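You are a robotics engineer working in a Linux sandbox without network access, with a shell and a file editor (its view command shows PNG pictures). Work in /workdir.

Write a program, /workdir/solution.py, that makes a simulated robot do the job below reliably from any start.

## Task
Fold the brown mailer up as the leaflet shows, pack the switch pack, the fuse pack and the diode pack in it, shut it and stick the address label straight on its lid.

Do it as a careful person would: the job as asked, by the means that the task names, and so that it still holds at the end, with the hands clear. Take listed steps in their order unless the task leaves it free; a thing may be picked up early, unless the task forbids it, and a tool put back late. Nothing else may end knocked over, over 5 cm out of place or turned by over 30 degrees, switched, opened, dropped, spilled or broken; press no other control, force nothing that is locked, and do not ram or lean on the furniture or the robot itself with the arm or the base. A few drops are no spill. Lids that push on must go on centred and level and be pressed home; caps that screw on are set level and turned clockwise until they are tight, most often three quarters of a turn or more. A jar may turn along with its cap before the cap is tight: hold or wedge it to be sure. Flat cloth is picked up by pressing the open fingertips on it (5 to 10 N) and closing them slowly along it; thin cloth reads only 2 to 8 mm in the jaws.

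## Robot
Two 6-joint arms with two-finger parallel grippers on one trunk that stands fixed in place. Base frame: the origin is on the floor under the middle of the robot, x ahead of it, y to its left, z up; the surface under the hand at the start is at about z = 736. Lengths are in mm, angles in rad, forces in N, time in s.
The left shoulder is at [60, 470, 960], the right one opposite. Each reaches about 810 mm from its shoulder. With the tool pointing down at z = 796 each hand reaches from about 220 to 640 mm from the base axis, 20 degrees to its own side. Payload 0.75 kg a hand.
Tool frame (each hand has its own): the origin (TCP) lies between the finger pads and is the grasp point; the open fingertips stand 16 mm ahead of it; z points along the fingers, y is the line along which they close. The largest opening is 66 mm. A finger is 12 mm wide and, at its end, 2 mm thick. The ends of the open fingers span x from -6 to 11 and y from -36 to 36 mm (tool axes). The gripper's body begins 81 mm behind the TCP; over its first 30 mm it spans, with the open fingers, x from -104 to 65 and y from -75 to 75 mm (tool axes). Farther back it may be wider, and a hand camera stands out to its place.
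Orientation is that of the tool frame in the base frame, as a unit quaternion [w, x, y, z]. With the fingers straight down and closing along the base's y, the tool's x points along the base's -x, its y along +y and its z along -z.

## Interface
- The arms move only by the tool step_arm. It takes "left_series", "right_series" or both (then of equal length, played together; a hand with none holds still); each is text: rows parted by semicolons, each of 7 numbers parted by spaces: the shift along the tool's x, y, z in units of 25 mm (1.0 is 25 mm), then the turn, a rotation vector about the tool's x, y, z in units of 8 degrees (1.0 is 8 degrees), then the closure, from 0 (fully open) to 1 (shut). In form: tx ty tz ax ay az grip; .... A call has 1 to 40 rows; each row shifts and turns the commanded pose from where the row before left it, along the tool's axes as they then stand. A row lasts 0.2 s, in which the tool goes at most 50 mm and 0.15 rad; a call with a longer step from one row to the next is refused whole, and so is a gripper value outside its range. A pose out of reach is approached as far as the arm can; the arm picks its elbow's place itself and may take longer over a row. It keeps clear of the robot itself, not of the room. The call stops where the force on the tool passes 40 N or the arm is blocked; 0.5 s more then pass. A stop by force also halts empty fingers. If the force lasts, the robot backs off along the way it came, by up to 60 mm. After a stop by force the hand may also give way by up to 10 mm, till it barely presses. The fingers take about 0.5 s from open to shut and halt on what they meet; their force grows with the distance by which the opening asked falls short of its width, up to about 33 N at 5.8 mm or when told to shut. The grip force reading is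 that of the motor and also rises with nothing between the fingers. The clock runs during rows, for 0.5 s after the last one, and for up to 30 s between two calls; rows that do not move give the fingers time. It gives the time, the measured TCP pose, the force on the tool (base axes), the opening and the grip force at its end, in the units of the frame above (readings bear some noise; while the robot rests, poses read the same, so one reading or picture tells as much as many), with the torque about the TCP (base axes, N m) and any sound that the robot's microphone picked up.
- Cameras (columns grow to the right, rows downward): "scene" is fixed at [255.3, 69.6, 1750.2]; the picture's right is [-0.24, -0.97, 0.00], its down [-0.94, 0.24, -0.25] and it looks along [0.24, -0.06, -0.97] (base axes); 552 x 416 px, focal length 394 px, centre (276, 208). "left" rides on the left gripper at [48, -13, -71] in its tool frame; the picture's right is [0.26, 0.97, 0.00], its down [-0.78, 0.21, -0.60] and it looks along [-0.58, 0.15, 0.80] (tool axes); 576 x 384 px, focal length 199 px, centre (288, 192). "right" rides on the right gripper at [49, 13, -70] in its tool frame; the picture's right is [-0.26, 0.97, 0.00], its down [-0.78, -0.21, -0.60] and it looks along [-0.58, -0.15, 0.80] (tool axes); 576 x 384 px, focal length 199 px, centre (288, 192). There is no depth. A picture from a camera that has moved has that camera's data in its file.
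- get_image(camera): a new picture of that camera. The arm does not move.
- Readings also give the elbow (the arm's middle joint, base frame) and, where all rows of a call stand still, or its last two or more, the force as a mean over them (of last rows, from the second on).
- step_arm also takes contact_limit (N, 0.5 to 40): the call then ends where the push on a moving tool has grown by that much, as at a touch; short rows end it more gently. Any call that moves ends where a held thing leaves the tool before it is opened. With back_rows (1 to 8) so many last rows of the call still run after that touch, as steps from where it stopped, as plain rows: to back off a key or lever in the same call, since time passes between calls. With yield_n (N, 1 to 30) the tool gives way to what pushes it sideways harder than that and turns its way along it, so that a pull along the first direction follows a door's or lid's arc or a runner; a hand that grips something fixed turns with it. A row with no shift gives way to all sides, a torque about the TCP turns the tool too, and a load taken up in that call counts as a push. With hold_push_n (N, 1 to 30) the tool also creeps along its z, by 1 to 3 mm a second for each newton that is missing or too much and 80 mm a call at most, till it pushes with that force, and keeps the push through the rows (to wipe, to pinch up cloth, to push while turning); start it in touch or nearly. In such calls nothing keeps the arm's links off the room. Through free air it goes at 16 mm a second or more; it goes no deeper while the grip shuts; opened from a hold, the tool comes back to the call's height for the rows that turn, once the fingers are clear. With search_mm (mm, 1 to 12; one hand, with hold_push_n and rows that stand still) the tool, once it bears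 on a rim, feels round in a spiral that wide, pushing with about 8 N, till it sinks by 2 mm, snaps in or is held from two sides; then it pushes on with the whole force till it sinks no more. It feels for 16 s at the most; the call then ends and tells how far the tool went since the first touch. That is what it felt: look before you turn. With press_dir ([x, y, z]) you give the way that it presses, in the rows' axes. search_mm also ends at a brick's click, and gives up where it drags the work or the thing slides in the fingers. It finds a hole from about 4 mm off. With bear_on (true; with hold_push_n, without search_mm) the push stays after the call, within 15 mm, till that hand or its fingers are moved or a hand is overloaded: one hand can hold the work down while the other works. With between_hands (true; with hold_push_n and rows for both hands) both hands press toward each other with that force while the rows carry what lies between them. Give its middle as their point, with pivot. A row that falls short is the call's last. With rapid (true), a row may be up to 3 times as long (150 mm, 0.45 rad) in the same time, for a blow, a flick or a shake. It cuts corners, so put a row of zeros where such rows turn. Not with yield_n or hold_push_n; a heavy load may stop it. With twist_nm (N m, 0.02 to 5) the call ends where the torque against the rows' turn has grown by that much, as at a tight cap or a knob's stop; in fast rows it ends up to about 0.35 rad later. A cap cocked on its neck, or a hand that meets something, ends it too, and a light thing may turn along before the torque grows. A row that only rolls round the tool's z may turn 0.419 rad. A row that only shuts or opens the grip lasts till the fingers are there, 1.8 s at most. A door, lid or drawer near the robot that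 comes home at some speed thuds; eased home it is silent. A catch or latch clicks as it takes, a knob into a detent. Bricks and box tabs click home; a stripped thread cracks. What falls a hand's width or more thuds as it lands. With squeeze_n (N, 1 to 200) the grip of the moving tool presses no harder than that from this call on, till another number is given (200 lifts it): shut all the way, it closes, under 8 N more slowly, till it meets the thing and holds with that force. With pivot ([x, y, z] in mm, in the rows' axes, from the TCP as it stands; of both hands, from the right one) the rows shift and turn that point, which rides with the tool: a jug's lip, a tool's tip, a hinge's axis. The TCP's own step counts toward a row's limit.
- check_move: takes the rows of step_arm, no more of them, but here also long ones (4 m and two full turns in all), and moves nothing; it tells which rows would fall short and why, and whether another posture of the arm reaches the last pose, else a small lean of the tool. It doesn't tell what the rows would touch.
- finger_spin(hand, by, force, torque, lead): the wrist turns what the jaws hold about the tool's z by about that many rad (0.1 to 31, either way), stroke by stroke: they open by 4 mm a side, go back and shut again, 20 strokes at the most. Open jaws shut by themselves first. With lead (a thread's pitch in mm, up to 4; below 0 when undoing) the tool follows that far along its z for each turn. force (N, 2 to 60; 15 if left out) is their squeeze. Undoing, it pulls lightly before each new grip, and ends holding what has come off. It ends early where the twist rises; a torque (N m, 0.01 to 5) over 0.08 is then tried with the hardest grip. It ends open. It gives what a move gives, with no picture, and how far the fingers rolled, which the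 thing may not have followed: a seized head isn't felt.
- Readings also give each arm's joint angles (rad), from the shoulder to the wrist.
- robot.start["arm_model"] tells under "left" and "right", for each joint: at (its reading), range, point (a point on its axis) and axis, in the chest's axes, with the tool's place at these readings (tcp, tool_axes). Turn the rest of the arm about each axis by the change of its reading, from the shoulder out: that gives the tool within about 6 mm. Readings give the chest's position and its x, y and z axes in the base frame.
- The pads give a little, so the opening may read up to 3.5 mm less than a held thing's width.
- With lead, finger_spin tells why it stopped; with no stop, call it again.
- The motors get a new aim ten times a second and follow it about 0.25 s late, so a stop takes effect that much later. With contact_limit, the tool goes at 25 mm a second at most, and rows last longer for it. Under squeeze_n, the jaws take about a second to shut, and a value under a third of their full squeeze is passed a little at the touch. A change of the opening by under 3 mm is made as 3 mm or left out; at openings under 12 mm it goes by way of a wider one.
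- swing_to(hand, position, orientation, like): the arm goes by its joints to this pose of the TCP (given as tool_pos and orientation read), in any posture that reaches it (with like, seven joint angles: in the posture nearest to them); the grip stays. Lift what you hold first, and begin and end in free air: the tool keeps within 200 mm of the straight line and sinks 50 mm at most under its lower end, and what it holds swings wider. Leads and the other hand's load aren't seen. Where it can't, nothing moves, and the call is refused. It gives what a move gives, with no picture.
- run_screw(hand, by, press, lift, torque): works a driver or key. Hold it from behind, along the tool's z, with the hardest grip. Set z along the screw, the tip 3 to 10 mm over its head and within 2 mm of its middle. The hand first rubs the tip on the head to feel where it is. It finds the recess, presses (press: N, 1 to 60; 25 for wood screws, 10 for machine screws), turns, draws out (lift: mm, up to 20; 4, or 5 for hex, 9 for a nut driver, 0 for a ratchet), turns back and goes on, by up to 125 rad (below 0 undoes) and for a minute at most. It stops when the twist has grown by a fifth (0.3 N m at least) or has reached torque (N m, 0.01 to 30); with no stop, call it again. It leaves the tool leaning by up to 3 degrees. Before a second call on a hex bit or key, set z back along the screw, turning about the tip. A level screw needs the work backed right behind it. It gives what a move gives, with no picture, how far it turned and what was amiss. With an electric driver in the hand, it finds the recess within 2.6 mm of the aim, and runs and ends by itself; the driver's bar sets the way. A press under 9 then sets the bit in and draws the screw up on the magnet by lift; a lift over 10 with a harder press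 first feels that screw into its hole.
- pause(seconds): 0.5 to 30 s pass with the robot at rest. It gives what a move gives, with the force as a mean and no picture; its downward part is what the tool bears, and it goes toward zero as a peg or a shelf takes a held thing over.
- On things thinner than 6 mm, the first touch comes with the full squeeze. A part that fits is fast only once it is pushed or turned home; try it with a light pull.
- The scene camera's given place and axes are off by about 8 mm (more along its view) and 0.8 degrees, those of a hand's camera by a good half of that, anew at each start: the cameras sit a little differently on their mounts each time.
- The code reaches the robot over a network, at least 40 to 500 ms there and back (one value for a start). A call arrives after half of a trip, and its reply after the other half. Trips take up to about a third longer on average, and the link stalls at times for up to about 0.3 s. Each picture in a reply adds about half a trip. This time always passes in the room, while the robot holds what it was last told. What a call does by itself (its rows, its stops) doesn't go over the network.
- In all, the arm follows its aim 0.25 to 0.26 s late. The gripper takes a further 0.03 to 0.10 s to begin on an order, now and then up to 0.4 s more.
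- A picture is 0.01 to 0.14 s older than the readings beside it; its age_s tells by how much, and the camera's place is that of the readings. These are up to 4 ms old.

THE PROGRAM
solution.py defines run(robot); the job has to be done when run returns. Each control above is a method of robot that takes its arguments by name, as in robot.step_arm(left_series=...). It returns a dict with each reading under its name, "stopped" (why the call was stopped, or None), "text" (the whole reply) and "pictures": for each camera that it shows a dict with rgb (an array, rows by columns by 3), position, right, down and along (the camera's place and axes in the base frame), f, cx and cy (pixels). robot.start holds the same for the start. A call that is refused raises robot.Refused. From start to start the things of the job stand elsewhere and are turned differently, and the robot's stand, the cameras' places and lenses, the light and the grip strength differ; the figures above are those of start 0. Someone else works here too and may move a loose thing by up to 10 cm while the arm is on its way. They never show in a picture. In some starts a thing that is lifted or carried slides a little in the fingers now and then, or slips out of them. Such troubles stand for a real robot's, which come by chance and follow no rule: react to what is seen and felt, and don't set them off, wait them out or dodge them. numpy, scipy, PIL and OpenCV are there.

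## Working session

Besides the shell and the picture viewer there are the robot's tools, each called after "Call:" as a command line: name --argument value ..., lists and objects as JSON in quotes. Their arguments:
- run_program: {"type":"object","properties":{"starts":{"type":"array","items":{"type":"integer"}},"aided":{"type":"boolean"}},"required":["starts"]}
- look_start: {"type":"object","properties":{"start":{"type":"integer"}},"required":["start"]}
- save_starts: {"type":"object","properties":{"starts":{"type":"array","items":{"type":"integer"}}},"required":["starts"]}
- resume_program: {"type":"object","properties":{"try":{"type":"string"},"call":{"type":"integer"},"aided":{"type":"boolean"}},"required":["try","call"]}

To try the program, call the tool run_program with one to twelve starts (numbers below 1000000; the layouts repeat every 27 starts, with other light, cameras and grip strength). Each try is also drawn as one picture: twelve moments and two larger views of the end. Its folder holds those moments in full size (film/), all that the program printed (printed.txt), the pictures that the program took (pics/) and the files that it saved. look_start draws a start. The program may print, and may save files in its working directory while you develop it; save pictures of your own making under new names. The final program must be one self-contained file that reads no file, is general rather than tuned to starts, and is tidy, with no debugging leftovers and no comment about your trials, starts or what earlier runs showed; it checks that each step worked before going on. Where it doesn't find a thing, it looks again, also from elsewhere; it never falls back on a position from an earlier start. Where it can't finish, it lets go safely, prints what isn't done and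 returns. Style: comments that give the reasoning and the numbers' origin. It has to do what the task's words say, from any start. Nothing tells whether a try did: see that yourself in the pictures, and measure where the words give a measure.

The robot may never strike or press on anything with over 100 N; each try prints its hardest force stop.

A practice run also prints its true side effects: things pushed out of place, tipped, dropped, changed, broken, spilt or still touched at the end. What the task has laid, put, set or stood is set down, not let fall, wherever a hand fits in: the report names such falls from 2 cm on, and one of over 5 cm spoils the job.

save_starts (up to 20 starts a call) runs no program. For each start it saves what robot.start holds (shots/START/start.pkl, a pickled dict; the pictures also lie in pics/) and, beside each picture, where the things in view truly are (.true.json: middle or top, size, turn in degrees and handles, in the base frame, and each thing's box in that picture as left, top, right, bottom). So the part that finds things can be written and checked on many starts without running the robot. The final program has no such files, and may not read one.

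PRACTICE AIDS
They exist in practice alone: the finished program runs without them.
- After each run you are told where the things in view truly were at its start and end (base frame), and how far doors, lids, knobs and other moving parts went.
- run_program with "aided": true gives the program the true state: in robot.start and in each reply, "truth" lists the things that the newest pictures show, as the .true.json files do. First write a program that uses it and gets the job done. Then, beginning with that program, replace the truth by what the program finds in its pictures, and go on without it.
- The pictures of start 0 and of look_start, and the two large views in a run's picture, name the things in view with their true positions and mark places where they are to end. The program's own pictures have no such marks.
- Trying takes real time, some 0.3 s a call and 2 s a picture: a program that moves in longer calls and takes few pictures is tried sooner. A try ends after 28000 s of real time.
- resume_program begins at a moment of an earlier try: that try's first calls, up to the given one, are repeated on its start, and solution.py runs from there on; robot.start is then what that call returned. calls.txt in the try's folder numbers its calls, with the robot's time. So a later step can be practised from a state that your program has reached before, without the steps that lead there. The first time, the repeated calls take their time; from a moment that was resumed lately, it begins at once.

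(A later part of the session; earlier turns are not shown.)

```bash
cd /workdir && cat src/90_job.py src/20_mailer.py
```

```text
# ---------------------------------------------------------------------------
# The job
# ---------------------------------------------------------------------------

# task(shape) is what the hands do, outcome the angles at which the hinges usually come to rest after it,
# done(shape) the test of success, and action how the step is carried out, unless it is a plain stroke.
Step = namedtuple('Step', 'name task outcome done action', defaults=[None])
TRIES = 6


def past(limits):
    """The test whether any of these hinges is bent by more than its limit."""
    return lambda shape: any(shape.angles[name] > limit for name, limit in limits.items())


def tray_steps(latched):
    ears = {name: 30 for name in NAMES if name.endswith('ear')}
    yield Step('tip the blank up', tip_up, {'bottom': 38, 'back wall': 38, 'front wall': 8}, lambda shape: shape.slope('front wall') > 22)
    yield Step('fold the front wall', fold_front_wall, {'bottom': 0, 'front wall': 80}, past({'front wall': 65, **ears}))
    yield Step('lay the blank down', lay_down, {'bottom': 0}, lambda shape: shape.angles['bottom'] < 10)
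    yield Step('fold the back wall', fold_back_wall, {'back wall': 80, 'lid': 0}, past({'back wall': 68, **ears}))
    for side in SIDES:
        outer, top, inner = side_panels(side)
        back, front = (f'{side} {end} ear' for end in ENDS)
        yield Step(f'fold the {back}', partial(fold_back_ear, side=side), {back: 85}, past({back: 68, outer: 22}))
        yield Step(f'crease the {top}', partial(crease_top, side=side), {outer: 0, top: 51}, lambda shape, name=inner: shape.slope(name) > 35)
        yield Step(f'fold the {front}', partial(fold_front_ear, side=side), {front: 88}, past({front: 68, outer: 22}))
        if side == 'right':
            yield Step(f'set the {side} side up', partial(roll_side, side=side), side_angles(side, 45, 75, 0), past({outer: 22}))
        rolled = dict.fromkeys(held_by(side), 90)
        yield Step(f'roll the {side} side in', partial(roll_side, side=side), rolled, partial(Mailer.locked, side=side))
        yield Step(f'press the {side} side home', partial(press_side, side=side), rolled, lambda shape, side=side: side in latched)


def lid_steps():
    for side in SIDES:
        wing = f'{side} wing'
        yield Step(f'fold the {wing}', partial(fold_wing, side=side), {wing: 93}, past({wing: 85, 'lid': 60}))
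    yield Step('crease the tuck flap', crease_tuck, {'tuck': 45}, past({'tuck': 30}))
    yield Step('shut the lid', shut_lid, {'lid': 90, 'tuck': 90}, past({'lid': 68}))
    yield Step('press the lid home', press_lid, {'lid': 90, 'tuck': 90}, lambda shape: shape.shut)


class Job(Packer):
    def __init__(self, robot):
        super().__init__(robot)
        self.tries = Counter()
        self.attempted = {}  # the outcome of a stroke that was begun and has not been seen to work

    def steps_left(self):
        steps = [Step('make room', None, {}, lambda shape: self.cleared, self.make_room), *tray_steps(self.latched),
                 *(self.carrying(f'pack the {name}', name) for name in PACK_PLACES),
                 *lid_steps(), self.carrying('stick the label on', 'label')]
        laden = any(arm.load for arm in self.rig.arms)
        return [step for step in steps if not step.done(self.mailer or Mailer()) and (step.action or not laden)]

    def carrying(self, title, name):
        return Step(title, partial(self.errand, name=name), {}, lambda shape: name in self.delivered, partial(self.deliver, name))

    def fold(self, step, following):
        def later(shape):
            for other in following:
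                yield other.task(shape)
                shape = shape.bent(other.outcome)

        task = step.task(self.shape)
        for stroke in task.strokes:  # what has failed twice is tried in other ways
            stroke.ways.cost[:] += max(self.tries[step.name] - 2, 0) * self.random.uniform(-1, 1, len(stroke.ways.cost))
        # Neither the tipped blank nor the shut box is easy to move, so the step after these is provided for at once.
        parts = self.engage(task, later(self.shape.bent(step.outcome)), together=step.task in (tip_up, shut_lid))
        clicks, angles, self.attempted = self.rig.clicks, self.mailer.angles, step.outcome
        self.perform(parts, task.lift)
        self.mailer = self.mailer.bent(angles)  # a wall that was held upright sinks back
        if self.inspect(step.outcome) < 0:
            raise Setback('the mailer does not look as expected')
        for side in SIDES:
            # A tab that is home already makes no click, however often it is pressed.
            home = self.rig.clicks > clicks or self.tries[f'press the {side} side home'] > 1
            if home and f'{side} inner wall' in step.outcome and self.mailer.slope(f'{side} inner wall') > 235:
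                self.latched.add(side)
                self.mailer = self.mailer.bent(step.outcome)
        if not step.done(self.mailer):
            raise Setback('it has not worked')
        self.attempted = {}

    def work(self):
        upset = False
        while steps := self.steps_left():
            step = steps[0]
            try:
                if upset:
                    self.recover(self.attempted)
                    self.attempted, upset = {}, False
                    continue
                self.count(step.name)
                if step.action:
                    step.action()
                else:
                    self.fold(step, steps[1:])
            except Setback as trouble:
                print(f'While trying to {step.name}: {trouble}.')
                if upset:
                    self.count('recover')
                upset = True

    def count(self, name):
        self.tries[name] += 1
        if self.tries[name] > TRIES:
            raise GiveUp(f'{TRIES} tries to {name} have failed')

    def set_up(self):
        """At the start the hands hang high above the table, so they can go straight to their parking places."""
        self.rig.move(*[Path(arm).through(joint_line(arm.q, PARKED[arm.name])) for arm in self.rig.arms])
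        while True:
            self.count('calibrate')
            try:
                return self.calibrate()
            except Setback as trouble:
                print(f'While calibrating: {trouble}.')
                if self.room:
                    self.get_clear()

    def finish(self):
        """Put back what is still in a hand, get clear and tell what is left undone."""
        try:
            self.put_back()
            if self.room:
                self.get_clear()
        except (Setback, GiveUp) as trouble:
            print(f'While finishing: {trouble}.')
        left = [step.name for step in self.steps_left()]
        print('Not done: ' + ', '.join(left) + '.' if left else 'The mailer is packed, shut and labelled.')


def run(robot):
    job = Job(robot)
    try:
        job.set_up()
        job.work()
    except (Setback, GiveUp, robot.Refused) as trouble:
        print(f'Giving up: {trouble}.')
    finally:
        job.finish()
# ---------------------------------------------------------------------------
# The mailer
# ---------------------------------------------------------------------------
# Its frame lies on the table under the middle of the bottom, with x along the
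# long side and y toward the lid.  The outlines are the die-cut shape of the
# flat blank in that frame.  Hinges lie halfway up the card, and their angles
# count from flat (0) toward the finished box (90).

CARD = 3.0
MID = CARD / 2
BOX_HEIGHT = 65.0
SIDES, ENDS = {'right': 1, 'left': -1}, {'back': 1, 'front': -1}


def opposite(side):
    return 'left' if side == 'right' else 'right'


def side_panels(side):
    return [f'{side} {part}' for part in ('outer wall', 'wall top', 'inner wall')]


def held_by(side):
    """The hinges that stand square once this side is home."""
    return [*side_panels(side), *(f'{side} {end} ear' for end in ENDS), 'back wall', 'front wall']


Panel = namedtuple('Panel', 'parent hinge outward outline')


def mirrored(half):
    return half + [(-x, y) for x, y in half[::-1] if x]


def die_cut():
    panels = {}

    def add(name, parent, hinge, outward, outline, flip=(1, 1)):
        outline = np.array(outline, float) * flip
        if cv2.contourArea(outline.astype(np.float32), True) < 0:
            outline = outline[::-1]
        panels[name] = Panel(parent, np.r_[np.multiply(hinge, flip), MID],
                             np.r_[np.multiply(outward, flip), 0.0], outline)

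    # The bottom's angle is how far the mailer is tipped up about its back edge.
    add('bottom', None, (0, 51.5), (0, -1), mirrored([(83.2, -51.5), (83.2, 51.5)]))
    add('front wall', 'bottom', (0, -51.5), (0, -1),
        mirrored([(0, -103.3), (7.5, -106.2), (11.3, -114.3), (80, -114.3), (80, -51.5)]))
    add('back wall', 'bottom', (0, 51.5), (0, 1), mirrored([(80, 51.5), (80, 114.5)]))
    add('lid', 'back wall', (0, 114.5), (0, 1), mirrored([(72.3, 114.5), (72.3, 213.8)]))
    add('tuck', 'lid', (0, 213.8), (0, 1),
        mirrored([(67.5, 213.8), (67.5, 251), (64.9, 261), (57.5, 268.3), (47.5, 271)]))
    for side, sx in SIDES.items():
        for end, sy in ENDS.items():
            add(f'{side} {end} ear', f'{end} wall', (80, 83), (1, 0),
                [(80, 54.8), (124.5, 54.8), (127.5, 58), (127.5, 96.5), (102.5, 111.2), (80, 112.5)], (sx, sy))
        add(f'{side} outer wall', 'bottom', (83.2, 0), (1, 0),
            [(83.2, -53), (146.4, -53), (146.4, 53), (83.2, 53)], (sx, 1))
        add(f'{side} wall top', f'{side} outer wall', (146.4, 0), (1, 0),
            [(146.4, -49.5), (153, -49.5), (153, 49.5), (146.4, 49.5)], (sx, 1))
        add(f'{side} inner wall', f'{side} wall top', (153, 0), (1, 0),
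            [(153, -49), (215, -46), (215, 46), (153, 49)], (sx, 1))
        add(f'{side} wing', 'lid', (72.3, 163), (1, 0),
            [(72.3, 116.9), (88, 121.3), (98, 127), (112.3, 140.6), (125.9, 159.4), (125.9, 188.9),
             (72.3, 208.3)], (sx, 1))
    return panels


PANELS = die_cut()
NAMES = list(PANELS)


def hinge_axis(name):
    return np.cross(PANELS[name].outward, Z)


def carried_by(name):
    """The panel and all that hang on it."""
    return [name] + [n for child in NAMES if PANELS[child].parent == name for n in carried_by(child)]


def edge_samples(spacing=4.0):
    """Points along every panel's outline: their panel, place and outward normal."""
    rows = []
    for index, panel in enumerate(PANELS.values()):
        for a, b in zip(panel.outline, np.roll(panel.outline, -1, 0)):
            count = int(norm(b - a) / spacing)
            along = unit(b - a)
            rows += [[index, *(a + (b - a) * (k + 1) / (count + 1)), MID, along[1], -along[0], 0]
                     for k in range(count)]
    rows = np.array(rows)
    return rows[:, 0].astype(int), rows[:, 1:4], rows[:, 4:]


def panel_chart(scale=2, reach=280):
    """A function that tells which panel a point of the flat blank is on (-1: none)."""
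    chart = np.zeros((2 * reach * scale,) * 2, np.uint8)
    for index, panel in enumerate(PANELS.values()):
        cv2.fillPoly(chart, [np.rint((panel.outline + reach) * scale).astype(np.int32)], index + 1)

    def lookup(points):
        cell = np.clip(np.rint((points[..., :2] + reach) * scale), 0, len(chart) - 1).astype(int)
        return chart[cell[..., 1], cell[..., 0]].astype(int) - 1
    return lookup


def hull_sides(outline):
    """The outward normals of a convex hull's sides, and a point on each."""
    hull = cv2.convexHull(outline.astype(np.float32))[:, 0]
    hull = np.c_[hull, np.zeros(len(hull))]
    return unit(np.cross(np.roll(hull, -1, 0) - hull, Z)), hull


EDGE_PANEL, EDGE_POINT, EDGE_NORMAL = edge_samples()
panel_at = panel_chart()
# The hinge that an edge lies on (-1: none).  It bears the name of the later of its two panels.
EDGE_HINGE = np.array([max(own, beyond) if beyond >= 0 else -1
                       for own, beyond in zip(EDGE_PANEL, panel_at(EDGE_POINT + 0.8 * EDGE_NORMAL))])
PANEL_SIDES = {name: hull_sides(panel.outline) for name, panel in PANELS.items()}


class Mailer:
    """Where the mailer lies and how far each of its hinges is bent."""

    def __init__(self, pose=np.eye(4), angles=None):
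        self.pose = pose
        self.angles = {**dict.fromkeys(NAMES, 0.0), **(angles or {})}
        self.frame = {None: pose}
        for name, panel in PANELS.items():
            self.frame[name] = self.frame[panel.parent] @ turn(hinge_axis(name), self.angles[name], panel.hinge)
        self.frames = np.array([self.frame[name] for name in NAMES])

    def at(self, pose):
        return Mailer(pose, self.angles)

    def bent(self, angles):
        return Mailer(self.pose, {**self.angles, **dict(angles)})

    def slope(self, name):
        """The sum of the hinges' angles from the bottom out to this panel."""
        return self.angles[name] + self.slope(PANELS[name].parent) if name else 0.0

    def locked(self, side):
        """Whether this side's wall is rolled in all the way."""
        return self.slope(f'{side} inner wall') > 255

    @property
    def shut(self):
        return self.slope('lid') > 176

    def corners(self, name):
        outline = PANELS[name].outline
        return apply(self.frame[name], np.c_[outline, np.full(len(outline), MID)])

    def cast(self, eye, points):
        """For rays from the eye through the points: the first panel hit (-1: none)
        and how far behind the point that is."""
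        back = inverse(self.frames)
        start = apply(back, eye)[:, None]
        ray = (points - eye) @ self.frames[:, :3, :3]
        share = (MID - start[..., 2]) / np.where(abs(ray[..., 2]) < 1e-9, 1e-9, ray[..., 2])
        hit = panel_at(start + share[..., None] * ray) == np.arange(len(NAMES))[:, None]
        share = np.where(hit & (share > 0), share, np.inf)
        first = share.min(0)
        return np.where(first < np.inf, share.argmin(0), -1), (first - 1) * norm(points - eye)

    def distance(self, points, names=NAMES):
        """From each point to the nearest of these panels; it comes out a little short off their corners."""
        flat = np.ascontiguousarray(points.reshape(-1, 3).T, np.float32)
        nearest = np.full(flat.shape[1], np.inf, np.float32)
        for name in names:
            normals, corners = PANEL_SIDES[name]
            normals = rotate(self.frame[name], np.vstack([Z, normals]))
            offsets = dot(normals, apply(self.frame[name], np.vstack([MID * Z, corners])))
            beyond = np.float32(normals) @ flat - np.float32(offsets)[:, None]
            nearest = np.minimum(nearest, np.maximum(abs(beyond[0]) - MID, 0) ** 2 + beyond[1:].max(0, initial=0) ** 2)
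        return np.sqrt(nearest).reshape(points.shape[:-1])
```

```bash
cd /workdir && cat src/35_arms.py src/60_bench.py
```

```text
# ---------------------------------------------------------------------------
# Driving the arms
# ---------------------------------------------------------------------------

# The servos are springs (N m per rad): to push, a joint is sent past its place.
STIFFNESS = np.array([170.0, 250.0, 230.0, 70.0, 150.0, 25.0])
# The weights of upper arm, forearm and hand: the joint that carries each, its place along the link, and N.
WEIGHTS = (1, 200, 7.8), (2, 170, 7.4), (5, 80, 8.8)
# A joint sags under its load, and friction, which grows with the load, leaves it short of its command.
SAG = np.array([2, 3, 2, 2, 2, 2]) / 1000  # rad per N m
FRICTION = np.array([2.5, 2, 2, 2.5, 4.5, 2.5]) / 1000  # rad
LOAD_FRICTION = np.array([1.9, 2.1, 1.4, 1.9, 1.9, 1.9]) / 1000  # rad per N m
MOTOR_LOW = np.array([-3.0, -1.7, 0.1, -3.04, 0.15, -3.04])
MOTOR_HIGH = np.array([3.0, 1.405, 2.88, 3.04, 2.19, 3.04])
ROW_SECONDS, ROW_SHIFT, ROW_TURN, CALL_ROWS = 0.2, 49.0, 0.147, 40
NO_PUSH = np.zeros(3)

# One step of a path: joints, opening of the fingers, force that the tip exerts.
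Row = namedtuple('Row', 'q gap push')
# What a hand carries, how it holds it, and how wide that is between the fingers.
Load = namedtuple('Load', 'name grip width origin')
FULL_SQUEEZE = 200
# With these joints a hand hangs high, near its shoulder, where it hides no part of the work from the scene camera.
PARKED = {name: np.array([swing, -0.09, 1.78, 0.0, 1.45, 0.0]) for name, swing in (('left', 0.0), ('right', -0.6))}


class Arm:
    """One arm.  Its joint angles are the true ones: the readings plus their calibrated errors."""

    def __init__(self, name, reply):
        self.name, self.shoulder, self.reply = name, SHOULDER[name], reply
        self.nominal_mount = inverse(self.reported()) @ camera_pose(reply['pictures'][name])
        self.set_errors(np.zeros(18))
        self.sent = self.reported()
        self.habits = np.zeros((2, 6))  # this arm's own extra sag and friction, as shares of the usual friction
        self.load = None
        self.restart()

    @property
    def parked(self):
        return PARKED[self.name], OPEN

    def set_errors(self, errors):
        """Errors of the joints' zeros, of the camera's mount and of the arm's foot, six each."""
        self.zero = errors[:6]
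        self.mount = self.nominal_mount @ nudge(errors[6:12])
        self.foot = self.usual_foot = shift(self.shoulder) @ nudge(errors[12:]) @ shift(-self.shoulder)

    def restart(self):
        """Go on from the measured pose."""
        self.q, self.sense, self.trim, self.push = self.joints(), np.zeros(6), np.zeros(6), NO_PUSH
        self.gap = float(np.clip(self.reading('gripper_width'), 0, OPEN))

    def reading(self, key):
        return np.array(self.reply[f'{self.name}_{key}'], float)

    def reported(self):
        axes = Rotation.from_quat(np.roll(self.reading('orientation'), -1))
        return pose_of(axes.as_matrix(), self.reading('tool_pos'))

    def joints(self):
        return backward(self.shoulder, self.reported()) + self.zero

    def tool(self, q=None):
        """The tool's true pose, at the measured joints unless others are given."""
        return self.foot @ forward(self.shoulder, self.joints() if q is None else q)

    def solve(self, tool):
        return backward(self.shoulder, inverse(self.foot) @ tool)

    def balls(self, q, gap, which=slice(None)):
        frames = link_frames(self.shoulder, q)
        return np.concatenate([moved_balls(self.foot @ frames[-1], hand_balls(gap, which)),
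                               moved_balls(self.foot @ frames[2], FOREARM_BALLS)], -2)

    def torques(self, link, point, force):
        """What a force at this point of a link (6: the tool) does to the joints, in N m."""
        frames = np.array(link_frames(self.shoulder, self.q))
        moments = np.cross(apply(frames[link], point) - frames[:6, :3, 3], force) / 1000
        return dot(rotate(frames[:6], JOINT_AXES), moments) * (np.arange(6) <= link)

    def command(self, row):
        """The pose to ask for so that the arm ends up at the row's joints with the row's push."""
        self.sense = np.clip(self.sense + (row.q - self.q) / 0.001, -1, 1)
        self.q, self.gap, self.push = row
        load = sum(self.torques(link, place * Z, -weight * Z) for link, place, weight in WEIGHTS)
        effort = self.torques(6, TIP, row.push)
        # Pressing down takes the arm's weight off the joints, and with it most of their friction.
        self.friction, rubbing = (FRICTION + LOAD_FRICTION * abs(net) for net in (load, load - effort))
        lead = (self.friction * self.habits[0] - SAG * load + rubbing * self.sense * (1 + self.habits[1])
                + effort / STIFFNESS + self.trim)
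        return forward(self.shoulder, np.clip(row.q - self.zero + lead, MOTOR_LOW, MOTOR_HIGH))

    def learn(self):
        """After a long move through free air: adapt to how far it missed."""
        miss = np.clip((self.q - self.joints()) / self.friction, -1, 1)
        self.habits += 0.1 * np.array([miss, miss * self.sense])


class Path:
    """Rows for one arm, built up from where it was last sent."""

    def __init__(self, arm, rows=()):
        self.arm, self.rows = arm, list(rows)
        self.last = rows[-1] if rows else Row(arm.q, arm.gap, arm.push)

    def through(self, joints, gap=None, push=None):
        """Opening and push change evenly on the way."""
        first = self.last
        gap, push = first.gap if gap is None else gap, first.push if push is None else np.asarray(push)
        for k, q in enumerate(joints, 1):
            share = k / len(joints)
            self.last = Row(q, first.gap + (gap - first.gap) * share, first.push + (push - first.push) * share)
            self.rows.append(self.last)
        return self

    def line(self, tool, speed=100.0, point=TIP, gap=None, push=None):
        start = self.arm.tool(self.last.q)
        rows = max(norm(apply(tool, point) - apply(start, point)) / (speed * ROW_SECONDS),
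                   norm(twist_of(inverse(start) @ tool)[:3]) / 0.1)
        joints = self.arm.solve(between(start, tool, np.linspace(0, 1, int(rows) + 2)[1:], point))
        if joint_margin(joints).min() < -0.06 or abs(np.diff([self.last.q, *joints], axis=0)).max() > 0.6:
            raise Setback(f'the {self.arm.name} arm cannot follow a line')
        return self.through(joints, gap, push)

    def by(self, offset, speed=100.0, **changes):
        return self.line(shift(offset) @ self.arm.tool(self.last.q), speed, **changes)

    def wait(self, seconds=ROW_SECONDS, **changes):
        return self.through([self.last.q] * round(seconds / ROW_SECONDS), **changes)


def joint_line(a, b):
    """Joints from a (left out) to b, in steps of at most 35 mm and 0.13 rad of the tool."""
    tools = forward(np.zeros(3), np.linspace(a, b, 13))
    steps = twist_of(inverse(tools[:-1]) @ tools[1:])
    rows = 12 * max(norm(steps[:, :3]).max() / 0.13, norm(steps[:, 3:]).max() / 35)
    return np.linspace(a, b, int(max(rows, abs(b - a).max() / 0.2)) + 2)[1:]


class Rig:
    """The robot's two arms and three cameras."""

    def __init__(self, robot):
        self.robot = robot
        self.left, self.right = self.arms = [Arm(name, robot.start) for name in SHOULDER]
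        self.scene_pose = camera_pose(robot.start['pictures']['scene'])
        self.table_colours = {}
        self.table_z = 736.0  # from the robot's description; calibration replaces it
        self.clicks, self.squeeze = 0, FULL_SQUEEZE
        self.resynchronise()

    def other(self, arm):
        return self.right if arm is self.left else self.left

    def take(self, reply):
        for arm in self.arms:
            arm.reply = reply
        self.clicks += 'click' in reply.get('heard', '')

    def move(self, *paths):
        """Play the paths of one or both arms together."""
        paths = [path for path in paths if path.rows]
        if not paths:
            return
        for path in paths:
            joints, gaps, _ = map(np.array, zip(*path.rows))
            tools = path.arm.tool(joints)
            if (apply(tools, TIP)[:, 2] - abs(tools[:, 2, 1]) * gaps / 2).min() < self.table_z - 6:
                raise Setback('a move would have led into the table')
        # The last row is given twice, so that the arm is at rest when it is read.
        count, rows = max(len(path.rows) for path in paths) + 1, {path.arm: path.rows for path in paths}
        self.play([[(arm.command(rows[arm][:k + 1][-1]) if arm in rows else arm.sent, arm.gap) for arm in self.arms]
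                   for k in range(count)])
        for arm in self.arms:
            # The pads give, so the opening may read 3.5 mm less than the load's width.
            if arm.load and arm.reading('gripper_width') < arm.load.width - 5:
                name, arm.load, self.squeeze = arm.load.name, None, FULL_SQUEEZE
                raise Setback(f'the {name} is not in the hand')

    def play(self, commands):
        """Send commands, each a pose and an opening for either arm, as rows that are short enough."""
        while commands:
            series, sources = ([], []), []
            while commands and len(sources) < CALL_ROWS:
                sources.append(commands)
                steps = np.array([twist_of(inverse(arm.sent) @ pose) for arm, (pose, _) in zip(self.arms, commands[0])])
                parts = int(max(norm(steps[:, :3]).max() / ROW_TURN, norm(steps[:, 3:]).max() / ROW_SHIFT)) + 1
                for arm, step, (_, gap), rows in zip(self.arms, steps / parts, commands[0], series):
                    numbers = (*step[3:] / 25, *np.degrees(step[:3]) / 8, np.clip(1 - gap / OPEN, 0, 1))
                    rows.append(' '.join(f'{number:.6f}' for number in numbers))
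                    arm.sent = arm.sent @ nudge(step)
                commands = commands[1:] if parts == 1 else commands
            reply = self.robot.step_arm(left_series=';'.join(series[0]), right_series=';'.join(series[1]),
                                        squeeze_n=self.squeeze)
            self.take(reply)
            if reply['stopped'] or 'out of reach' in reply['text']:
                self.resynchronise()
                # Card that brushes both fingers counts as a thing held and lost; the move can go on from there.
                brushed = re.search(r'row (\d+).*held thing left', reply['stopped'] or '')
                if not brushed:
                    for arm in self.arms:
                        arm.restart()
                    raise Setback(f"a move was cut short ({str(reply['stopped'] or 'out of reach')[:60]})")
                commands = sources[:int(brushed[1])][-1]

    def resynchronise(self):
        """Rows are relative, so the commanded pose has to be known.  A swing to where the tool is sets it."""
        for arm in self.arms:
            arm.sent = arm.reported()
            try:
                self.take(self.robot.swing_to(
                    hand=arm.name, position=arm.sent[:3, 3].tolist(), like=arm.reading('joint angles').tolist(),
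                    orientation=np.roll(Rotation.from_matrix(arm.sent[:3, :3]).as_quat(), 1).tolist()))
            except self.robot.Refused:
                pass

    def pause(self, seconds):
        self.take(self.robot.pause(seconds=seconds))

    def settle(self, *arms, within=0.8):
        """In free air: correct what friction has left of the last move."""
        for _ in range(6):
            paths = []
            for arm in arms:
                goal, now = arm.q, arm.joints()
                if norm(apply(arm.tool(now), TIP) - apply(arm.tool(goal), TIP)) > within:
                    # Joints within a count of their encoders are left alone.  About half of an error is chance.
                    off = (goal - now) * (abs(goal - now) > [0.0012, 0.0012, 0.0015, 0.004, 0.003, 0.01])
                    arm.q, arm.trim = goal - off, np.clip(arm.trim + off / 2, -0.02, 0.02)
                    paths.append(Path(arm).through([goal]))
            if not paths:
                return
            self.move(*paths)

    def view(self, arm=None):
        """A new picture from an arm's camera, or from the scene camera."""
        name = arm.name if arm else 'scene'
        picture = self.robot.get_image(camera=name)['pictures'][name]
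        if name not in self.table_colours:
            self.table_colours[name] = table_colour(picture)
        return View(picture, arm.tool() @ arm.mount if arm else self.scene_pose, self.table_colours[name])
# ---------------------------------------------------------------------------
# The bench: knowing where things are, and getting about among them
# ---------------------------------------------------------------------------

# How large the errors in Arm.set_errors are expected to be, from the robot's description.
ERROR_SIZES = np.repeat([0.03, 0.03, 0.008, 4.0, 0.005, 3.0], 3)
# An arm's joint readings, its camera's pose in the blank's frame, and the weights of that pose's errors.
Sighting = namedtuple('Sighting', 'arm reading camera weight')


class Bench:
    def __init__(self, robot):
        self.rig = Rig(robot)
        self.random = np.random.default_rng(0)
        self.mailer = self.room = None
        self.things = {}  # the poses of the label and the packs, as long as they lie about
        self.wanted = None  # the one of them that is being fetched
        self.cleared = False  # whether the packs have been moved out of the blank's way
        self.delivered = set()
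        self.latched = set()  # the sides whose tabs have clicked home

    @property
    def shape(self):
        return self.mailer.at(np.eye(4))

    # Getting about

    def clearance(self, arm, joints, gap, other_balls):
        """By posture, the arm's gaps to the mailer, the table, the other things, the other arm and the trunk."""
        balls = arm.balls(joints, gap)
        return np.stack([(self.mailer.distance(balls[..., :3]) - balls[..., 3]).min(-1),
                         (balls[..., 2] - balls[..., 3]).min(-1) - self.rig.table_z, self.room.clearance(balls),
                         balls_apart(balls, other_balls), 3 * trunk_gap(arm.shoulder, arm.tool(joints))], -1)

    def route(self, arm, goal, gap, other_balls, wanted=30.0):
        """A path to the goal that keeps clear of everything, or None.  The fingers move in the middle of it.
        Detours lift the arm at the shoulder near either end and, failing that, stray at random."""
        lift = -np.eye(6)[1]
        detours = [[]] + [[arm.q + a * lift, goal + b * lift] for a, b in
                          sorted(itertools.product((0.0, 0.12, 0.3, 0.55), repeat=2), key=sum)[1:]]
        stray = self.random.normal(size=(120, 3, 6)) * [0.2, 0.1, 0.25, 0.2, 0.2, 0.2]
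        detours += [[arm.q + a + 0.15 * lift, (arm.q + goal) / 2 + b + 0.5 * lift, goal + c + 0.15 * lift]
                    for a, b, c in stray]
        best = (np.inf, None)
        for detour in detours:
            stops = [arm.q, *(np.clip(q, JOINT_LOW, JOINT_HIGH) for q in detour), goal]
            joints = np.concatenate([[arm.q]] + [joint_line(a, b) for a, b in zip(stops, stops[1:])])
            gaps = np.interp(np.linspace(0, 1, len(joints)), (0.2, 0.6), (arm.gap, gap))
            fine, fine_gaps = np.split(ndimage.zoom(np.c_[joints, gaps], (3, 1), order=1, mode='nearest'), [6], 1)
            clear = self.clearance(arm, fine, fine_gaps[:, 0], other_balls)
            # Near its ends the route cannot be much clearer than they are.
            way = np.r_[0, np.cumsum(norm(np.diff(arm.tool(fine)[:, :3, 3], axis=0)))][:, None]
            needed = np.minimum(wanted, np.minimum(clear[0] + 0.15 * way, clear[-1] + 0.15 * (way[-1] - way)))
            lack = (needed - clear).max()
            if lack < best[0] and np.all(clear > (clear[[0, -1]] - 2).min(0, initial=8)):
                best = (lack, Path(arm, [Row(q, g, NO_PUSH) for q, g in zip(joints[1:], gaps[1:])]))
                if lack < 3:
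                    break
        return best[1]

    def travel(self, goals, wanted=30.0):
        """Bring one or both arms to their goals, each given as (joints, opening)."""
        goals = {arm: (q, arm.gap if arm.load else gap) for arm, (q, gap) in goals.items()}
        for order in itertools.permutations(goals):
            standing = {arm: arm.balls(arm.q, arm.gap) for arm in self.rig.arms}
            paths = []
            for arm in order:
                standing[arm] = arm.balls(*goals[arm])
                if balls_apart(*standing.values()) < 0:
                    break
                path = self.route(arm, *goals[arm], standing[self.rig.other(arm)], wanted)
                if not path:
                    break
                arm.trim = np.zeros(6)  # it belonged to the old posture
                paths.append(path.wait())
            else:
                steps = np.arange(max(len(path.rows) for path in paths))
                swept = [path.arm.balls(np.array([row.q for row in path.rows]).take(steps, 0, mode='clip'), OPEN)
                         for path in paths]
                for together in [paths] if balls_apart(swept[0], swept[-1]).min() > 25 else zip(paths):
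                    self.rig.move(*together)
                for path in paths:
                    if len(path.rows) > 4:
                        path.arm.learn()
                return
        raise Setback('there is no clear way for the arms')

    def deploy(self, goals):
        """The same, but an arm without a goal is parked."""
        self.travel({arm: goals.get(arm, arm.parked) for arm in self.rig.arms})

    def park(self, *arms):
        self.travel({arm: arm.parked for arm in arms or self.rig.arms})

    def viewpoints(self, arm, target, distances, clear=40.0, elevations=(40, 88)):
        """Random postures in which the hand's camera has the target in the part
        of its picture that the fingers leave free."""
        count = 1500
        axes = leaning(*self.random.uniform([0, elevations[0], 0], [360, elevations[1], 360], (count, 3)).T)
        aim = turn(X, self.random.uniform(-25, -5, count)) @ turn(Y, self.random.uniform(-15, 15, count))
        camera = shift(target) @ axes @ shift(np.outer(self.random.uniform(*distances, count), -Z)) @ aim
        joints = arm.solve(camera @ inverse(arm.mount))
        joints = joints[(joint_margin(joints) > 0.1) & (abs(joints[:, 3]) < 1.6)]
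        other = self.rig.other(arm)
        return joints[self.clearance(arm, joints, OPEN, other.balls(other.q, other.gap)).min(-1) > clear]

    # Finding things

    def survey(self, view):
        """Find the packs, the label and the obstacles in a scene picture taken with the arms parked."""
        self.things = {name: spot_loose(view, name, self.rig.table_z)[1] for name in LOOKS}
        self.room = Room(view, self.mailer, self.things)

    def calibrate(self):
        """The flat blank is a target of known shape.  Pictures of it from many postures
        give each arm's errors, the table's height and the scene camera's true pose."""
        rig = self.rig
        scene = rig.view()
        score, self.mailer = search(scene, Mailer(shift([450, -130, rig.table_z])), 300, range(0, 360, 4))
        if score < 0.6:
            raise Setback('the blank is not in sight')
        self.survey(scene)
        sightings = self.sight_blank(rig.left) + self.sight_blank(rig.right)
        scene = rig.view()
        _, now = search(scene, self.mailer, 130, yaw_of(self.mailer.pose) + np.arange(-40, 41, 4))
        if norm(now.corners('lid') - self.mailer.corners('lid')).max() > 20:
            raise Setback('the blank has been moved')
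        self.mailer = Mailer(self.fit_arms(sightings))
        rig.table_z = self.mailer.pose[2, 3]
        self.locate_camera(scene, 40)
        rig.scene_pose = scene.pose = self.mailer.pose @ scene.pose
        self.survey(scene)

    def fit_arms(self, sightings):
        """Set the arms' errors so that the sightings agree, but for a few that may be false.  Gives the blank's pose."""
        def misfit(x):
            for arm, errors in zip(self.rig.arms, x[4:].reshape(2, -1)):
                arm.set_errors(errors * ERROR_SIZES)
                arm.q = arm.joints()
            found = np.array([arm.tool(reading + arm.zero) @ arm.mount for arm, reading, _, _ in sightings])
            off = twist_of(inverse(lying(*x[:4]) @ [s.camera for s in sightings]) @ found)
            return np.r_[np.einsum('nij,nj->ni', [s.weight for s in sightings], off).ravel(), x[4:]]

        first = np.r_[self.mailer.pose[:3, 3], yaw_of(self.mailer.pose), np.zeros(2 * len(ERROR_SIZES))]
        for _ in range(5):
            best = optimize.least_squares(misfit, first, loss='soft_l1', f_scale=2.0).x
            errors = norm(misfit(best)[:6 * len(sightings)].reshape(-1, 6))
            if errors.max() < 8:
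                return lying(*best[:4])
            del sightings[errors.argmax()]
        misfit(first)
        raise Setback('the pictures of the blank do not agree')

    def locate_camera(self, view, spread):
        """Give the view its pose in the flat blank's frame."""
        _, seen = search(view, self.mailer, spread, yaw_of(self.mailer.pose) + np.arange(-10, 11, 2))
        view.pose = inverse(seen.pose) @ view.pose
        return fit_camera(view, Mailer())

    def sight_blank(self, arm, count=11):
        """Sightings from postures that lie far apart."""
        postures = np.concatenate([self.viewpoints(arm, apply(self.mailer.pose, [x, y, 0]), (170, 330), 70, (30, 88))
                                   for x, y in ((0, 0), (0, 140), (-80, 40), (80, 40))])
        chosen = [arm.q]
        for _ in range(count):
            apart = norm((postures[:, None] - chosen) * [3, 3, 3, 1.2, 1.5, 0.6]).min(1)
            chosen.append(postures[apart.argmax()])
        sightings, chosen = [], chosen[1:]
        while chosen:
            self.travel({arm: (chosen.pop(np.argmin(norm(np.array(chosen) - arm.q))), OPEN)}, wanted=60)
            view = self.rig.view(arm)
            information, fitting = self.locate_camera(view, 70)
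            if fitting > 70:
                # The encoders' steps alone leave 1.5 mrad and 0.4 mm.
                doubt = np.linalg.inv(information) + np.diag(np.repeat([0.0015, 0.4], 3) ** 2)
                sightings.append(Sighting(arm, arm.joints() - arm.zero, view.pose, np.linalg.cholesky(np.linalg.inv(doubt)).T))
        self.park(arm)
        if len(sightings) < 6:
            raise Setback(f'the {arm.name} camera saw too little of the blank')
        return sightings

    def look(self, *arms, guesses=(), **hinges):
        """Bring the mailer and the loose packs up to date from the scene camera and these
        arms' cameras.  Gives how well the pictures bear the mailer's shape out."""
        for arm in self.rig.arms:
            arm.foot = arm.usual_foot
        views = [self.rig.view(arm) for arm in (None, *arms)]
        self.mailer, fit = read_mailer(views, guesses or [self.mailer], **hinges)
        # What is left of an arm's errors in this posture shows in how far its camera had to give.
        for arm, view in zip(arms, views[1:]):
            arm.foot = view.pose @ inverse(arm.tool() @ arm.mount) @ arm.foot
        for name in PACKS.keys() & self.things.keys():
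            score, pose = spot(views[0], name, ON_TABLE, self.things[name][:3, 3], 140, range(0, 180, 10), 3)
            if score > SURE:
                self.things[name] = pose
        self.room.put_packs(self.things, self.wanted)
        return fit

    def aim_at(self, arm, names):
        """Bring a hand's camera to a place nearby that shows these panels well.  Tells whether there is one."""
        rim = apply(self.mailer.frames[EDGE_PANEL], EDGE_POINT - EDGE_NORMAL)[np.isin(NAMES, sum(map(carried_by, names), []))[EDGE_PANEL] & (EDGE_HINGE < 0)]
        postures = self.viewpoints(arm, rim.mean(0), (190, 340), 60, (35, 70))
        if arm.load or not len(postures):
            return False
        eyes = (arm.tool(postures) @ arm.mount)[:, :3, 3]
        hidden = np.array([(self.mailer.cast(eye, rim)[1] < -3).mean() for eye in eyes])
        costs = norm(postures - arm.q) + 4 * hidden + norm(eyes - rim.mean(0)) / 200
        self.travel({arm: (postures[costs.argmin()], OPEN)})
        return True

    def inspect(self, outcome, thorough=False):
        """See how far these hinges have got toward the outcome.  A thorough look takes none of the others for granted."""
        square = {name: 90 for side in self.latched for name in held_by(side)}
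        mailer = self.mailer = self.mailer.bent(square)
        guesses = [mailer.bent({name: share * angle + (1 - share) * mailer.angles[name] for name, angle in outcome.items()})
                   for share in ((1, 0, 0.5) if outcome else [0])]
        free = [name for name in NAMES if name not in square and not name.endswith('inner wall')]
        worked, others = ([name for name in free if (name in outcome) == wanted] for wanted in (True, False))
        self.mailer, shown = guesses[thorough and bool(outcome)], list(outcome) or NAMES
        middle = self.mailer.corners(shown[0]).mean(0)
        arms = sorted(self.rig.arms, key=lambda arm: -norm(arm.tool()[:3, 3] - middle))
        arms = [arm for arm in arms if self.aim_at(arm, shown)]
        return self.look(*arms, guesses=guesses, worked=worked, others=others if thorough else creased(mailer, others),
                         doubt=ANY_ANGLE if thorough else 20)
```

```bash
cd /workdir && cat go.sh dev/x_job.py dev/x_first.py dev/x_one.py j.sh k.sh w.sh; wc -l dev/hooks.py dev/aid.py; cat dev/hooks.py
```

```text
#!/bin/bash
# go.sh tail state : build and dry-run
cd /workdir; [ -n "$2" ] && echo "${@:2}" > dev/resume.txt; python3 build.py dev/aid.py dev/$1.py && python3 dev/mock.py | tail -${N:-14} | cut -c1-200
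def main(robot):
    b=begin(robot,Job); b.work(); b.finish(); log('DONE',f'{time.time()-SPY.t0:.0f}s real')
def main(robot):
    b=begin(robot,Job); left=b.steps_left
    def few():
        s=left(); n=[x.name for x in s]; return s if LASTSTEP in n else []
    Job.steps_left=lambda b,f=Job.steps_left:(lambda s:s if LASTSTEP in [x.name for x in s] or any(a.load for a in b.rig.arms) else [])(f(b))
    if 'MOCK' not in globals(): fine('perform',8); globals()['_perform']=Handler.perform
    b.work(); save(b,''); log('DONE',f'{time.time()-SPY.t0:.0f}s real')
LASTSTEP='fold the front wall'
# repeats just the next step(s), with a fine trace; PICS = take both hand pictures every so many rows
exec(open('/workdir/dev/x_job.py').read().split('def main')[0])
exec(open('/workdir/dev/opts.py').read())
def main(robot):
    b=begin(robot,Job)
    if 'FINE' in globals(): fine(FINE,ROWS)
    elif ROWS: fine('perform',ROWS); globals()['_perform']=Handler.perform
    if PICS and 'MOCK' not in globals():
        play=Rig.play
        def p(s,c):
            for i in range(0,len(c),ROWS):
                play(s,c[i:i+ROWS])
                if len(c)>20 and CALL_ROWS==ROWS: [s.view(a) for a in s.arms]
        Rig.play=lambda s,c: p(s,c) if CALL_ROWS==ROWS else play(s,c)
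    for i in range(COUNT):
        st=b.steps_left()
        try: st[0].action() if st[0].action else b.fold(st[0],st[1:])
        except Setback as e: log('SETBACK',e); b.recover()
    save(b,'')
#!/bin/bash
# j.sh [run prefix]: terse job logs
cd /workdir/runs; p=${1:-$(ls | tail -1 | cut -c1-3)}; for d in $p*; do echo "== $d"; grep -v -e SAVED -e ' look ' -e ' engage ' -e ' drag ' -e ' tow ' -e fit_arms.22 $d/log.txt | sed 's/^[0-9]* [0-9]*s \(FOLD\|DELIVER\) //' | tail -${N:-60} | cut -c1-${W:-130}; done
#!/bin/bash
# k.sh run : only the steps that had setbacks
cd /workdir/runs; for d in $1*; do echo "== $d"; grep -v -e SAVED -e ' look ' -e ' engage ' -e ' drag ' -e ' tow ' -e fit_arms.22 $d/log.txt | grep -B1 -e SETBACK -e STOP -e GiveUp -e Error | grep -v '^--' | sed 's/^[0-9]* [0-9]*s \(FOLD\|DELIVER\) //; s/^[0-9]* [0-9]*s SETBACK/   !/' | head -${N:-12} | cut -c1-${W:-150}; done
#!/bin/bash
# w.sh runs pattern : ways and outcomes of a step
cd /workdir; for d in runs/$1*; do grep -e engage -e FOLD -e ' look 2' $d/log.txt | awk '/ look /{l=$6} / engage /{$1=$2=$3="";e=l $0} /FOLD/{$1=$2=$3="";print e,$0;e=""}' | grep -e "$2" | sed "s/^/${d:5} /; s/_start/:/; s/ el0//g; s/ f0//g; s/\.[0-9]//g; s/  */ /g" | cut -c1-${W:-170}; done
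  69 dev/hooks.py
  72 dev/aid.py
 141 total
# ---- development hooks (not part of the final program) ----
import pickle, time, os, sys, traceback, json
np.set_printoptions(suppress=True, linewidth=220, precision=1)
SHORT={'bottom':'tip','front wall':'F','back wall':'B','right front ear':'RFe','right back ear':'RBe','left front ear':'LFe','left back ear':'LBe','right outer wall':'Ro','right wall top':'Rt','right inner wall':'Ri','left outer wall':'Lo','left wall top':'Lt','left inner wall':'Li','lid':'lid','right wing':'Rw','left wing':'Lw','tuck':'tuck'}
def tname(n): return 'brown mailer '+{'tuck':'tuck flap','right wing':'right lid wing','left wing':'left lid wing'}.get(n,n)
def astr(A): return ' '.join(f'{SHORT[k]}{v:.0f}' for k,v in A.items() if k in SHORT and abs(v)>1.5)
B=None
class Spy:
    def __init__(s,robot,n=0):
        s.r=robot; s.start=robot.start; s.Refused=robot.Refused; s.n=n; s.truth={}; s.fresh={}; s.f=open('log.txt','w',buffering=1); s.pk=open('log.pkl','wb'); s.t=0; s.t0=time.time(); s.note(robot.start)
        global SPY; SPY=s
    def note(s,r):
        s.fresh={t['name']:t for t in r.get('truth') or []}; s.truth.update(s.fresh); s.t=r.get('time',s.t)
    def __getattr__(s,k):
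        if k.startswith('__'): raise AttributeError(k)
        def call(**kw):
            r=getattr(s.r,k)(**kw); s.n+=1; s.note(r)
            e={a:b for a,b in r.items() if a!='pictures'}; e.update(n=s.n,call=k,camera=kw.get('camera'),cmd=B and {a.name:(a.sent,a.q,a.sense,a.push,a.zero,a.trim,a.foot,a.mount) for a in B.rig.arms},mailer=B and B.mailer and (B.mailer.pose,B.mailer.angles),true=(s.truth.get('brown mailer'),s.angles()))
            pickle.dump(e,s.pk); s.pk.flush()
            if r.get('stopped'): log('STOP',r['stopped'][11:50])
            for l in r.get('text','').split('\n'):
                if 'heard' in l or 'short' in l: INFO.append(l[:40].replace('heard: ','')+str(s.n))
            return r
        return call
    def angles(s):
        A={n:s.truth[tname(n)]['now'] for n in NAMES if tname(n) in s.truth}; t=s.truth.get('brown mailer',{}).get('tilt',0)
        return dict(A,bottom=t*(t>12))
    def tstr(s):
        m=s.truth.get('brown mailer')
        return (f"M{[int(v) for v in m['centre']]}/{m['yaw']:.0f}/{m['tilt']:.0f} " if m else '')+astr(s.angles())
def log(*a): print(SPY.n,f'{SPY.t:.0f}s',*a,file=SPY.f)
def save(b,tag):
    rig=b.rig
    st=dict(n=SPY.n,truth=SPY.truth,arms=[dict(a.__dict__,load=a.load and (a.load.name,tuple(a.load.grip),a.load.width,a.load.origin)) for a in rig.arms],rig={k:v for k,v in rig.__dict__.items() if k not in('robot','left','right','arms')},
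            pose=b.mailer.pose,angles=b.mailer.angles,room=b.room.__dict__,rest={k:v for k,v in b.__dict__.items() if k not in('rig','mailer','room')})
    import gzip; pickle.dump(st,gzip.open(f'state_{SPY.n}.gz','wb',1)); log('SAVED',tag)
def load(b):
    """resume: find the saved state whose readings equal robot.start"""
    import gzip,glob
    me=os.getcwd().split('_')[-1]
    for f in [os.environ['STATE']] if 'STATE' in os.environ else [f for f in open('/workdir/dev/resume.txt').read().split() if f.split('/')[0].split('_')[-1]==me]:
        st=pickle.load(gzip.open(f'/workdir/runs/{f}.gz' if '/' in f else f'/workdir/mock/{f}.gz'))
        if all(norm(np.subtract(st['arms'][0]['reply'][k],SPY.start[k]))<3 for k in('left_tool_pos','right_tool_pos')) and abs(st['arms'][0]['reply']['time']-SPY.start['time'])<10: break
    else: raise SystemExit('no state matches')
    SPY.n=st['n']; SPY.truth={**st['truth'],**SPY.truth}
    for a,d in zip(b.rig.arms,st['arms']): a.habits=np.zeros((2,6)); a.load=None; a.__dict__.update(d); a.load=a.load and Load(a.load[0],Ways(*a.load[1]),a.load[2],a.load[-1])
    b.rig.clicks=0; b.rig.squeeze=200; b.delivered=set(); b.latched=set(); b.wanted=None; b.cleared=st['angles']['back wall']>5; b.tries=Counter(); b.attempted={}; b.rig.__dict__.update(st['rig']); b.mailer=Mailer(st['pose'],st['angles']); b.room=Room.__new__(Room); b.room.__dict__.update(st['room']); b.__dict__.update(st['rest'])
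    if 'things' not in st['rest']: b.things=dict(b.packs,label=b.label); del b.packs,b.label
    b.room.put_packs(b.things,b.wanted)
def ps(p): return f'({p[0,3]:.1f},{p[1,3]:.1f})/{yaw_of(p):.1f}'
def wstr(p):
    w=p.stroke.ways; a=w.axes[p.way]; z=-a[:3,2]; az=heading(z); el=np.degrees(np.arcsin(np.clip(z[2],-1,1))); r=-yaw_of(inverse(leaning(az,el,0))@a)%360
    return f'{p.arm.name[0].upper()}@{w.spot[p.way].round().astype(int).tolist()} az{az:.0f} el{el:.0f} r{r:.0f} f{w.follow[p.way]}'.replace(', ',',')
def tipm(b,arm,finger=0,gap=OPEN): return apply(inverse(b.mailer.pose)@arm.tool(),fingertip(finger,gap))
def fm(b,arm): return rotate(inverse(b.mailer.pose),arm.reading('wrist_force')).round()
def trace(cls,name,show):
    f=getattr(cls,name)
    def g(self,*a,**k):
        r=f(self,*a,**k); t=show(self,r,*a,**k)
        if t: log(name,t)
        return r
    setattr(cls,name,g)
trace(Packer,'carry_over',lambda b,r,n,s,e:INFO.append(f"{n[0]}{s.anchor[:2,3].astype(int).tolist()}>{e.anchor[:2,3].astype(int).tolist()}".replace(' ','')))
trace(Packer,'draw_out',lambda b,r,*a:INFO.append(f'draw{SPY.n}'))
def _room(b,f=Job.make_room):
    INFO[:]=[]
    try: f(b)
    finally: log('FOLD room',*INFO)
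Job.make_room=_room
```

```bash
cd /workdir && cat dev/aid.py | cut -c1-330; cat dev/opts.py; cat dev/tr4.py; cat dev/st6.py; cat dev/ed.py
```

```text
def errs(b):
    if not SPY.truth: return ''
    T=SPY.angles(); M=b.mailer.angles; f=lambda A,n:A.get(n,0)+(A.get(PANELS[n].parent,0) if 'inner' in n else 0)
    e=' '.join(f'{SHORT[n]}{f(M,n)-f(T,n):+.0f}' for n in NAMES if 'top' not in n and abs(f(M,n)-f(T,n))>8); m=SPY.truth['brown mailer']
    d=norm(b.mailer.corners('bottom').mean(0)[:2]-m['centre'][:2]); y=wrap(yaw_of(b.mailer.pose)-m['yaw'])
    return e+(f' d{d:.0f}/{y:.0f}' if d>11 or abs(y)>4 else '')
LAST=['']
def show_look(b,r,*a,**k):
    e=errs(b); key=re.sub(r'[-+0-9]','',e)
    if e and key!=LAST[0]: INFO.append(f'ERR{SPY.n}[{e}]')
    LAST[0]=key
    return f'{len(a)} fit{r:.0f} {ps(b.mailer.pose)} {astr(b.mailer.angles)} | {e}'
trace(Bench,'look',show_look)
trace(Bench,'fit_arms',lambda b,r,s:f'{len(s)} sightings')
trace(Handler,'drag',lambda b,r,parts,track:ps(track[-1]))
trace(Handler,'engage',lambda b,r,*a,**k:' '.join(map(wstr,r)))
def begin(robot,cls):
    global B
    if robot.start['time']>1:
        B=b=cls.__new__(cls); b.rig=Rig.__new__(Rig); b.rig.robot=Spy(robot); b.rig.left,b.rig.right=b.rig.arms=[Arm.__new__(Arm) for _ in range(2)]; load(b)
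    else:
        B=b=cls(Spy(robot))
        b.set_up(); save(b,'cal')
    return b
def run(robot):
    try: main(robot)
    except Exception: log(' < '.join(f'{f.name}:{f.lineno}' for f in traceback.extract_tb(sys.exc_info()[2])[::-1]),repr(sys.exc_info()[1]))
    raise SystemExit('test')
trace(Handler,'tow',lambda b,r,parts,track:wstr(parts[0])+ps(track[-1]))
def fine(name,rows=8):
    """log the true angles every few rows of this method"""
    f=getattr(Handler,name)
    def g(b,*a,**k):
        global CALL_ROWS
        CALL_ROWS=rows; take=Rig.take; seen=[SPY.angles()]; o=[]
        def t(s,r):
            take(s,r); A=SPY.angles(); d={n:v for n,v in A.items() if abs(v-seen[0].get(n,0))>2.5}
            if d: seen[0].update(d); m=SPY.truth['brown mailer']; o.append(' '.join(f'{SHORT[k]}{v:.0f}' for k,v in d.items())+(f" T{m['tilt']:.0f}" if m['tilt']>1.5 else ''))
        Rig.take=t
        try: return f(b,*a,**k)
        finally:
            CALL_ROWS=40; Rig.take=take
            if o: log(name,'|'.join(o))
    setattr(Handler,name,g)
def _rec(b,*a,f=Job.recover):
    save(b,''); INFO[:]=[]; f(b,*a)
    if INFO: log('recover',*INFO)
Job.recover=_rec
def tpk(b,n):
    t=SPY.truth.get('address label' if n=='label' else n)
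    return f"{apply(inverse(b.mailer.pose),t['centre']).round().astype(int).tolist()}/{wrap(t['yaw']-yaw_of(b.mailer.pose),180):.0f}/{t.get('tilt',0):.0f}".replace(' ','') if t else ''
INFO=[]
trace(Packer,'pick_up',lambda b,r,n,p:INFO.append(f"pick{SPY.n}{p.arm.name[0]}"))
trace(Packer,'find',lambda b,r,n:INFO.append(f'seen{(inverse(b.mailer.pose)@r)[:2,3].round().astype(int).tolist()}/{wrap(yaw_of(inverse(b.mailer.pose)@r),180):.0f} {tpk(b,n)}'))
_fold=Job.fold; _deliver=Job.deliver; _perform=Job.perform
def fold(b,step,f):
    ang=lambda:SPY.angles() if SPY.truth else b.mailer.angles
    save(b,''); A=ang(); n=SPY.n; INFO[:]=[]
    try: _fold(b,step,f)
    finally: log('FOLD',n,step.name.replace('the ','').replace('fold ','').replace('right','R').replace('left','L'),*INFO,'>',' '.join(f'{SHORT[k]}{v:.0f}' for k,v in ang().items() if abs(v-A.get(k,0))>5))
def perform(b,*a):
    save(b,''); INFO.append(f'@{SPY.n}'); _perform(b,*a)
def deliver(b,n):
    save(b,''); k=SPY.n; INFO[:]=[]
    try: _deliver(b,n)
    finally: log('DELIVER',k,n,*INFO)
Job.fold=fold; Job.deliver=deliver; Job.perform=perform
trace(Handler,'drag',lambda b,r,parts,track:INFO.append('dD'[len(parts)-1]))
trace(Handler,'tow',lambda b,r,parts,track:INFO.append('t'))
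def print(*a,file=None):
    import builtins
    builtins.print(*a,file=file) if file or not str(a[:1]).startswith("('While") else log('SETBACK',str(a[0]).split(': ',1)[-1].split('(')[0])
ROWS=3; PICS=0; COUNT=1; FINE='approach'
"""tr4.py run first last : both fingertips in the TRUE mailer frame (yaw only), forces, widths, changed angles"""
import sys,pickle; sys.path.insert(0,'/workdir'); from solution import *
h=open(f'/workdir/runs/{sys.argv[1]}/log.pkl','rb'); a,b=map(int,sys.argv[2:4]); old={}
while True:
    try: e=pickle.load(h)
    except EOFError: break
    if not a<=e['n']<=b or e['call']=='get_image': continue
    m,A=e['true']; P=e['mailer'][0]; T=lying(*m['centre'][:2],P[2,3],m['yaw']); o=[]
    for n in ('left','right'):
        sent,q,sense,push,zero,trim,foot,mount=e['cmd'][n]
        rep=pose_of(Rotation.from_quat(np.roll(e[n+'_orientation'],-1)).as_matrix(),e[n+'_tool_pos'])
        tool=foot@forward(SHOULDER[n],backward(SHOULDER[n],rep)+zero); want=foot@forward(SHOULDER[n],q)
        I=lambda v:','.join('%d'%round(x) for x in v)
        if norm(apply(inverse(P)@tool,TIP))<300: o.append(f"{n[0]} {I(apply(inverse(P)@tool,TIP))} e{I(rotate(inverse(P),apply(tool,TIP)-apply(want,TIP)))} f{I(rotate(inverse(P),e[n+'_wrist_force']))} w{e[n+'_gripper_width']:.0f}")
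    D=inverse(P)@T
    print(e['n'],f"M{I(D[:2,3])},{m['centre'][2]-P[2,3]:.0f}/{yaw_of(D):.0f}/{m['tilt']:.0f}",*o,*[f'{SHORT[k]}{v:.0f}' for k,v in A.items() if old and abs(v-old[k])>1.5]); old=A
import sys,glob,pickle; sys.path[:0]=['/workdir']
from lib import *; from lp import entries
np.set_printoptions(suppress=True,linewidth=200,precision=1)
R=[]
for d in sorted(glob.glob(f'/workdir/runs/{sys.argv[1]}*')):
    E=[e for e in entries(d.split('/')[-1]).values() if e['call']=='step_arm' and e['cmd'] and e['n']>56]
    for n in ('left','right'):
        prev=None;k=0
        for e in E:
            sent,q,sense,push,zero,trim,foot,mount=e['cmd'][n]
            rep=pose_of(Rotation.from_quat(np.roll(e[n+'_orientation'],-1)).as_matrix(),e[n+'_tool_pos'])
            j=backward(SHOULDER[n],rep)+zero; c=backward(SHOULDER[n],sent)+zero
            cur=dict(q=q,j=j,c=c,sense=sense,trim=trim.copy(),err=norm(apply(forward(SHOULDER[n],q),TIP)-apply(forward(SHOULDER[n],j),TIP)),run=d[-11:],n=n,N=e['n'])
            if prev and np.allclose(prev['q'],q,atol=1e-7) and not push.any():
                if abs(prev['c']-c).max()>1e-4 and abs(prev['trim']-trim).max()>0: k+=1; R.append((k,prev,cur))
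            else: k=0
            prev=cur
pickle.dump(R,open('/tmp/settle.pkl','wb'))
for k in range(1,7):
    a=np.array([(p['err'],c['err']) for i,p,c in R if i==k]); print(k,len(a),'before',np.percentile(a[:,0],[10,50,90]),'after',np.percentile(a[:,1],[10,50,90]))
for J in range(6):
    for flip in (0,1):
        D=np.array([(p['q'][J]-p['j'][J],c['j'][J]-p['j'][J],c['c'][J]-p['c'][J]) for i,p,c in R if abs(c['c'][J]-p['c'][J])>2e-4 and (p['sense'][J]*c['sense'][J]<0)==flip])*1000
        D*=np.sign(D[:,:1]); print('joint',J,'flip',flip,len(D),'off',np.percentile(D[:,0],[10,50,90]),'cmd',np.percentile(D[:,2],[10,50,90]),'left',np.percentile(D[:,0]-D[:,1],[10,25,50,75,90]))
def sub(f,a,b):
    import glob
    f=glob.glob(f'/workdir/src/{f}*.py')[0] if f[0].isdigit() else '/workdir/'+f
    s=open(f).read(); assert s.count(a)==1,(f,a,s.count(a)); open(f,'w').write(s.replace(a,b))
```

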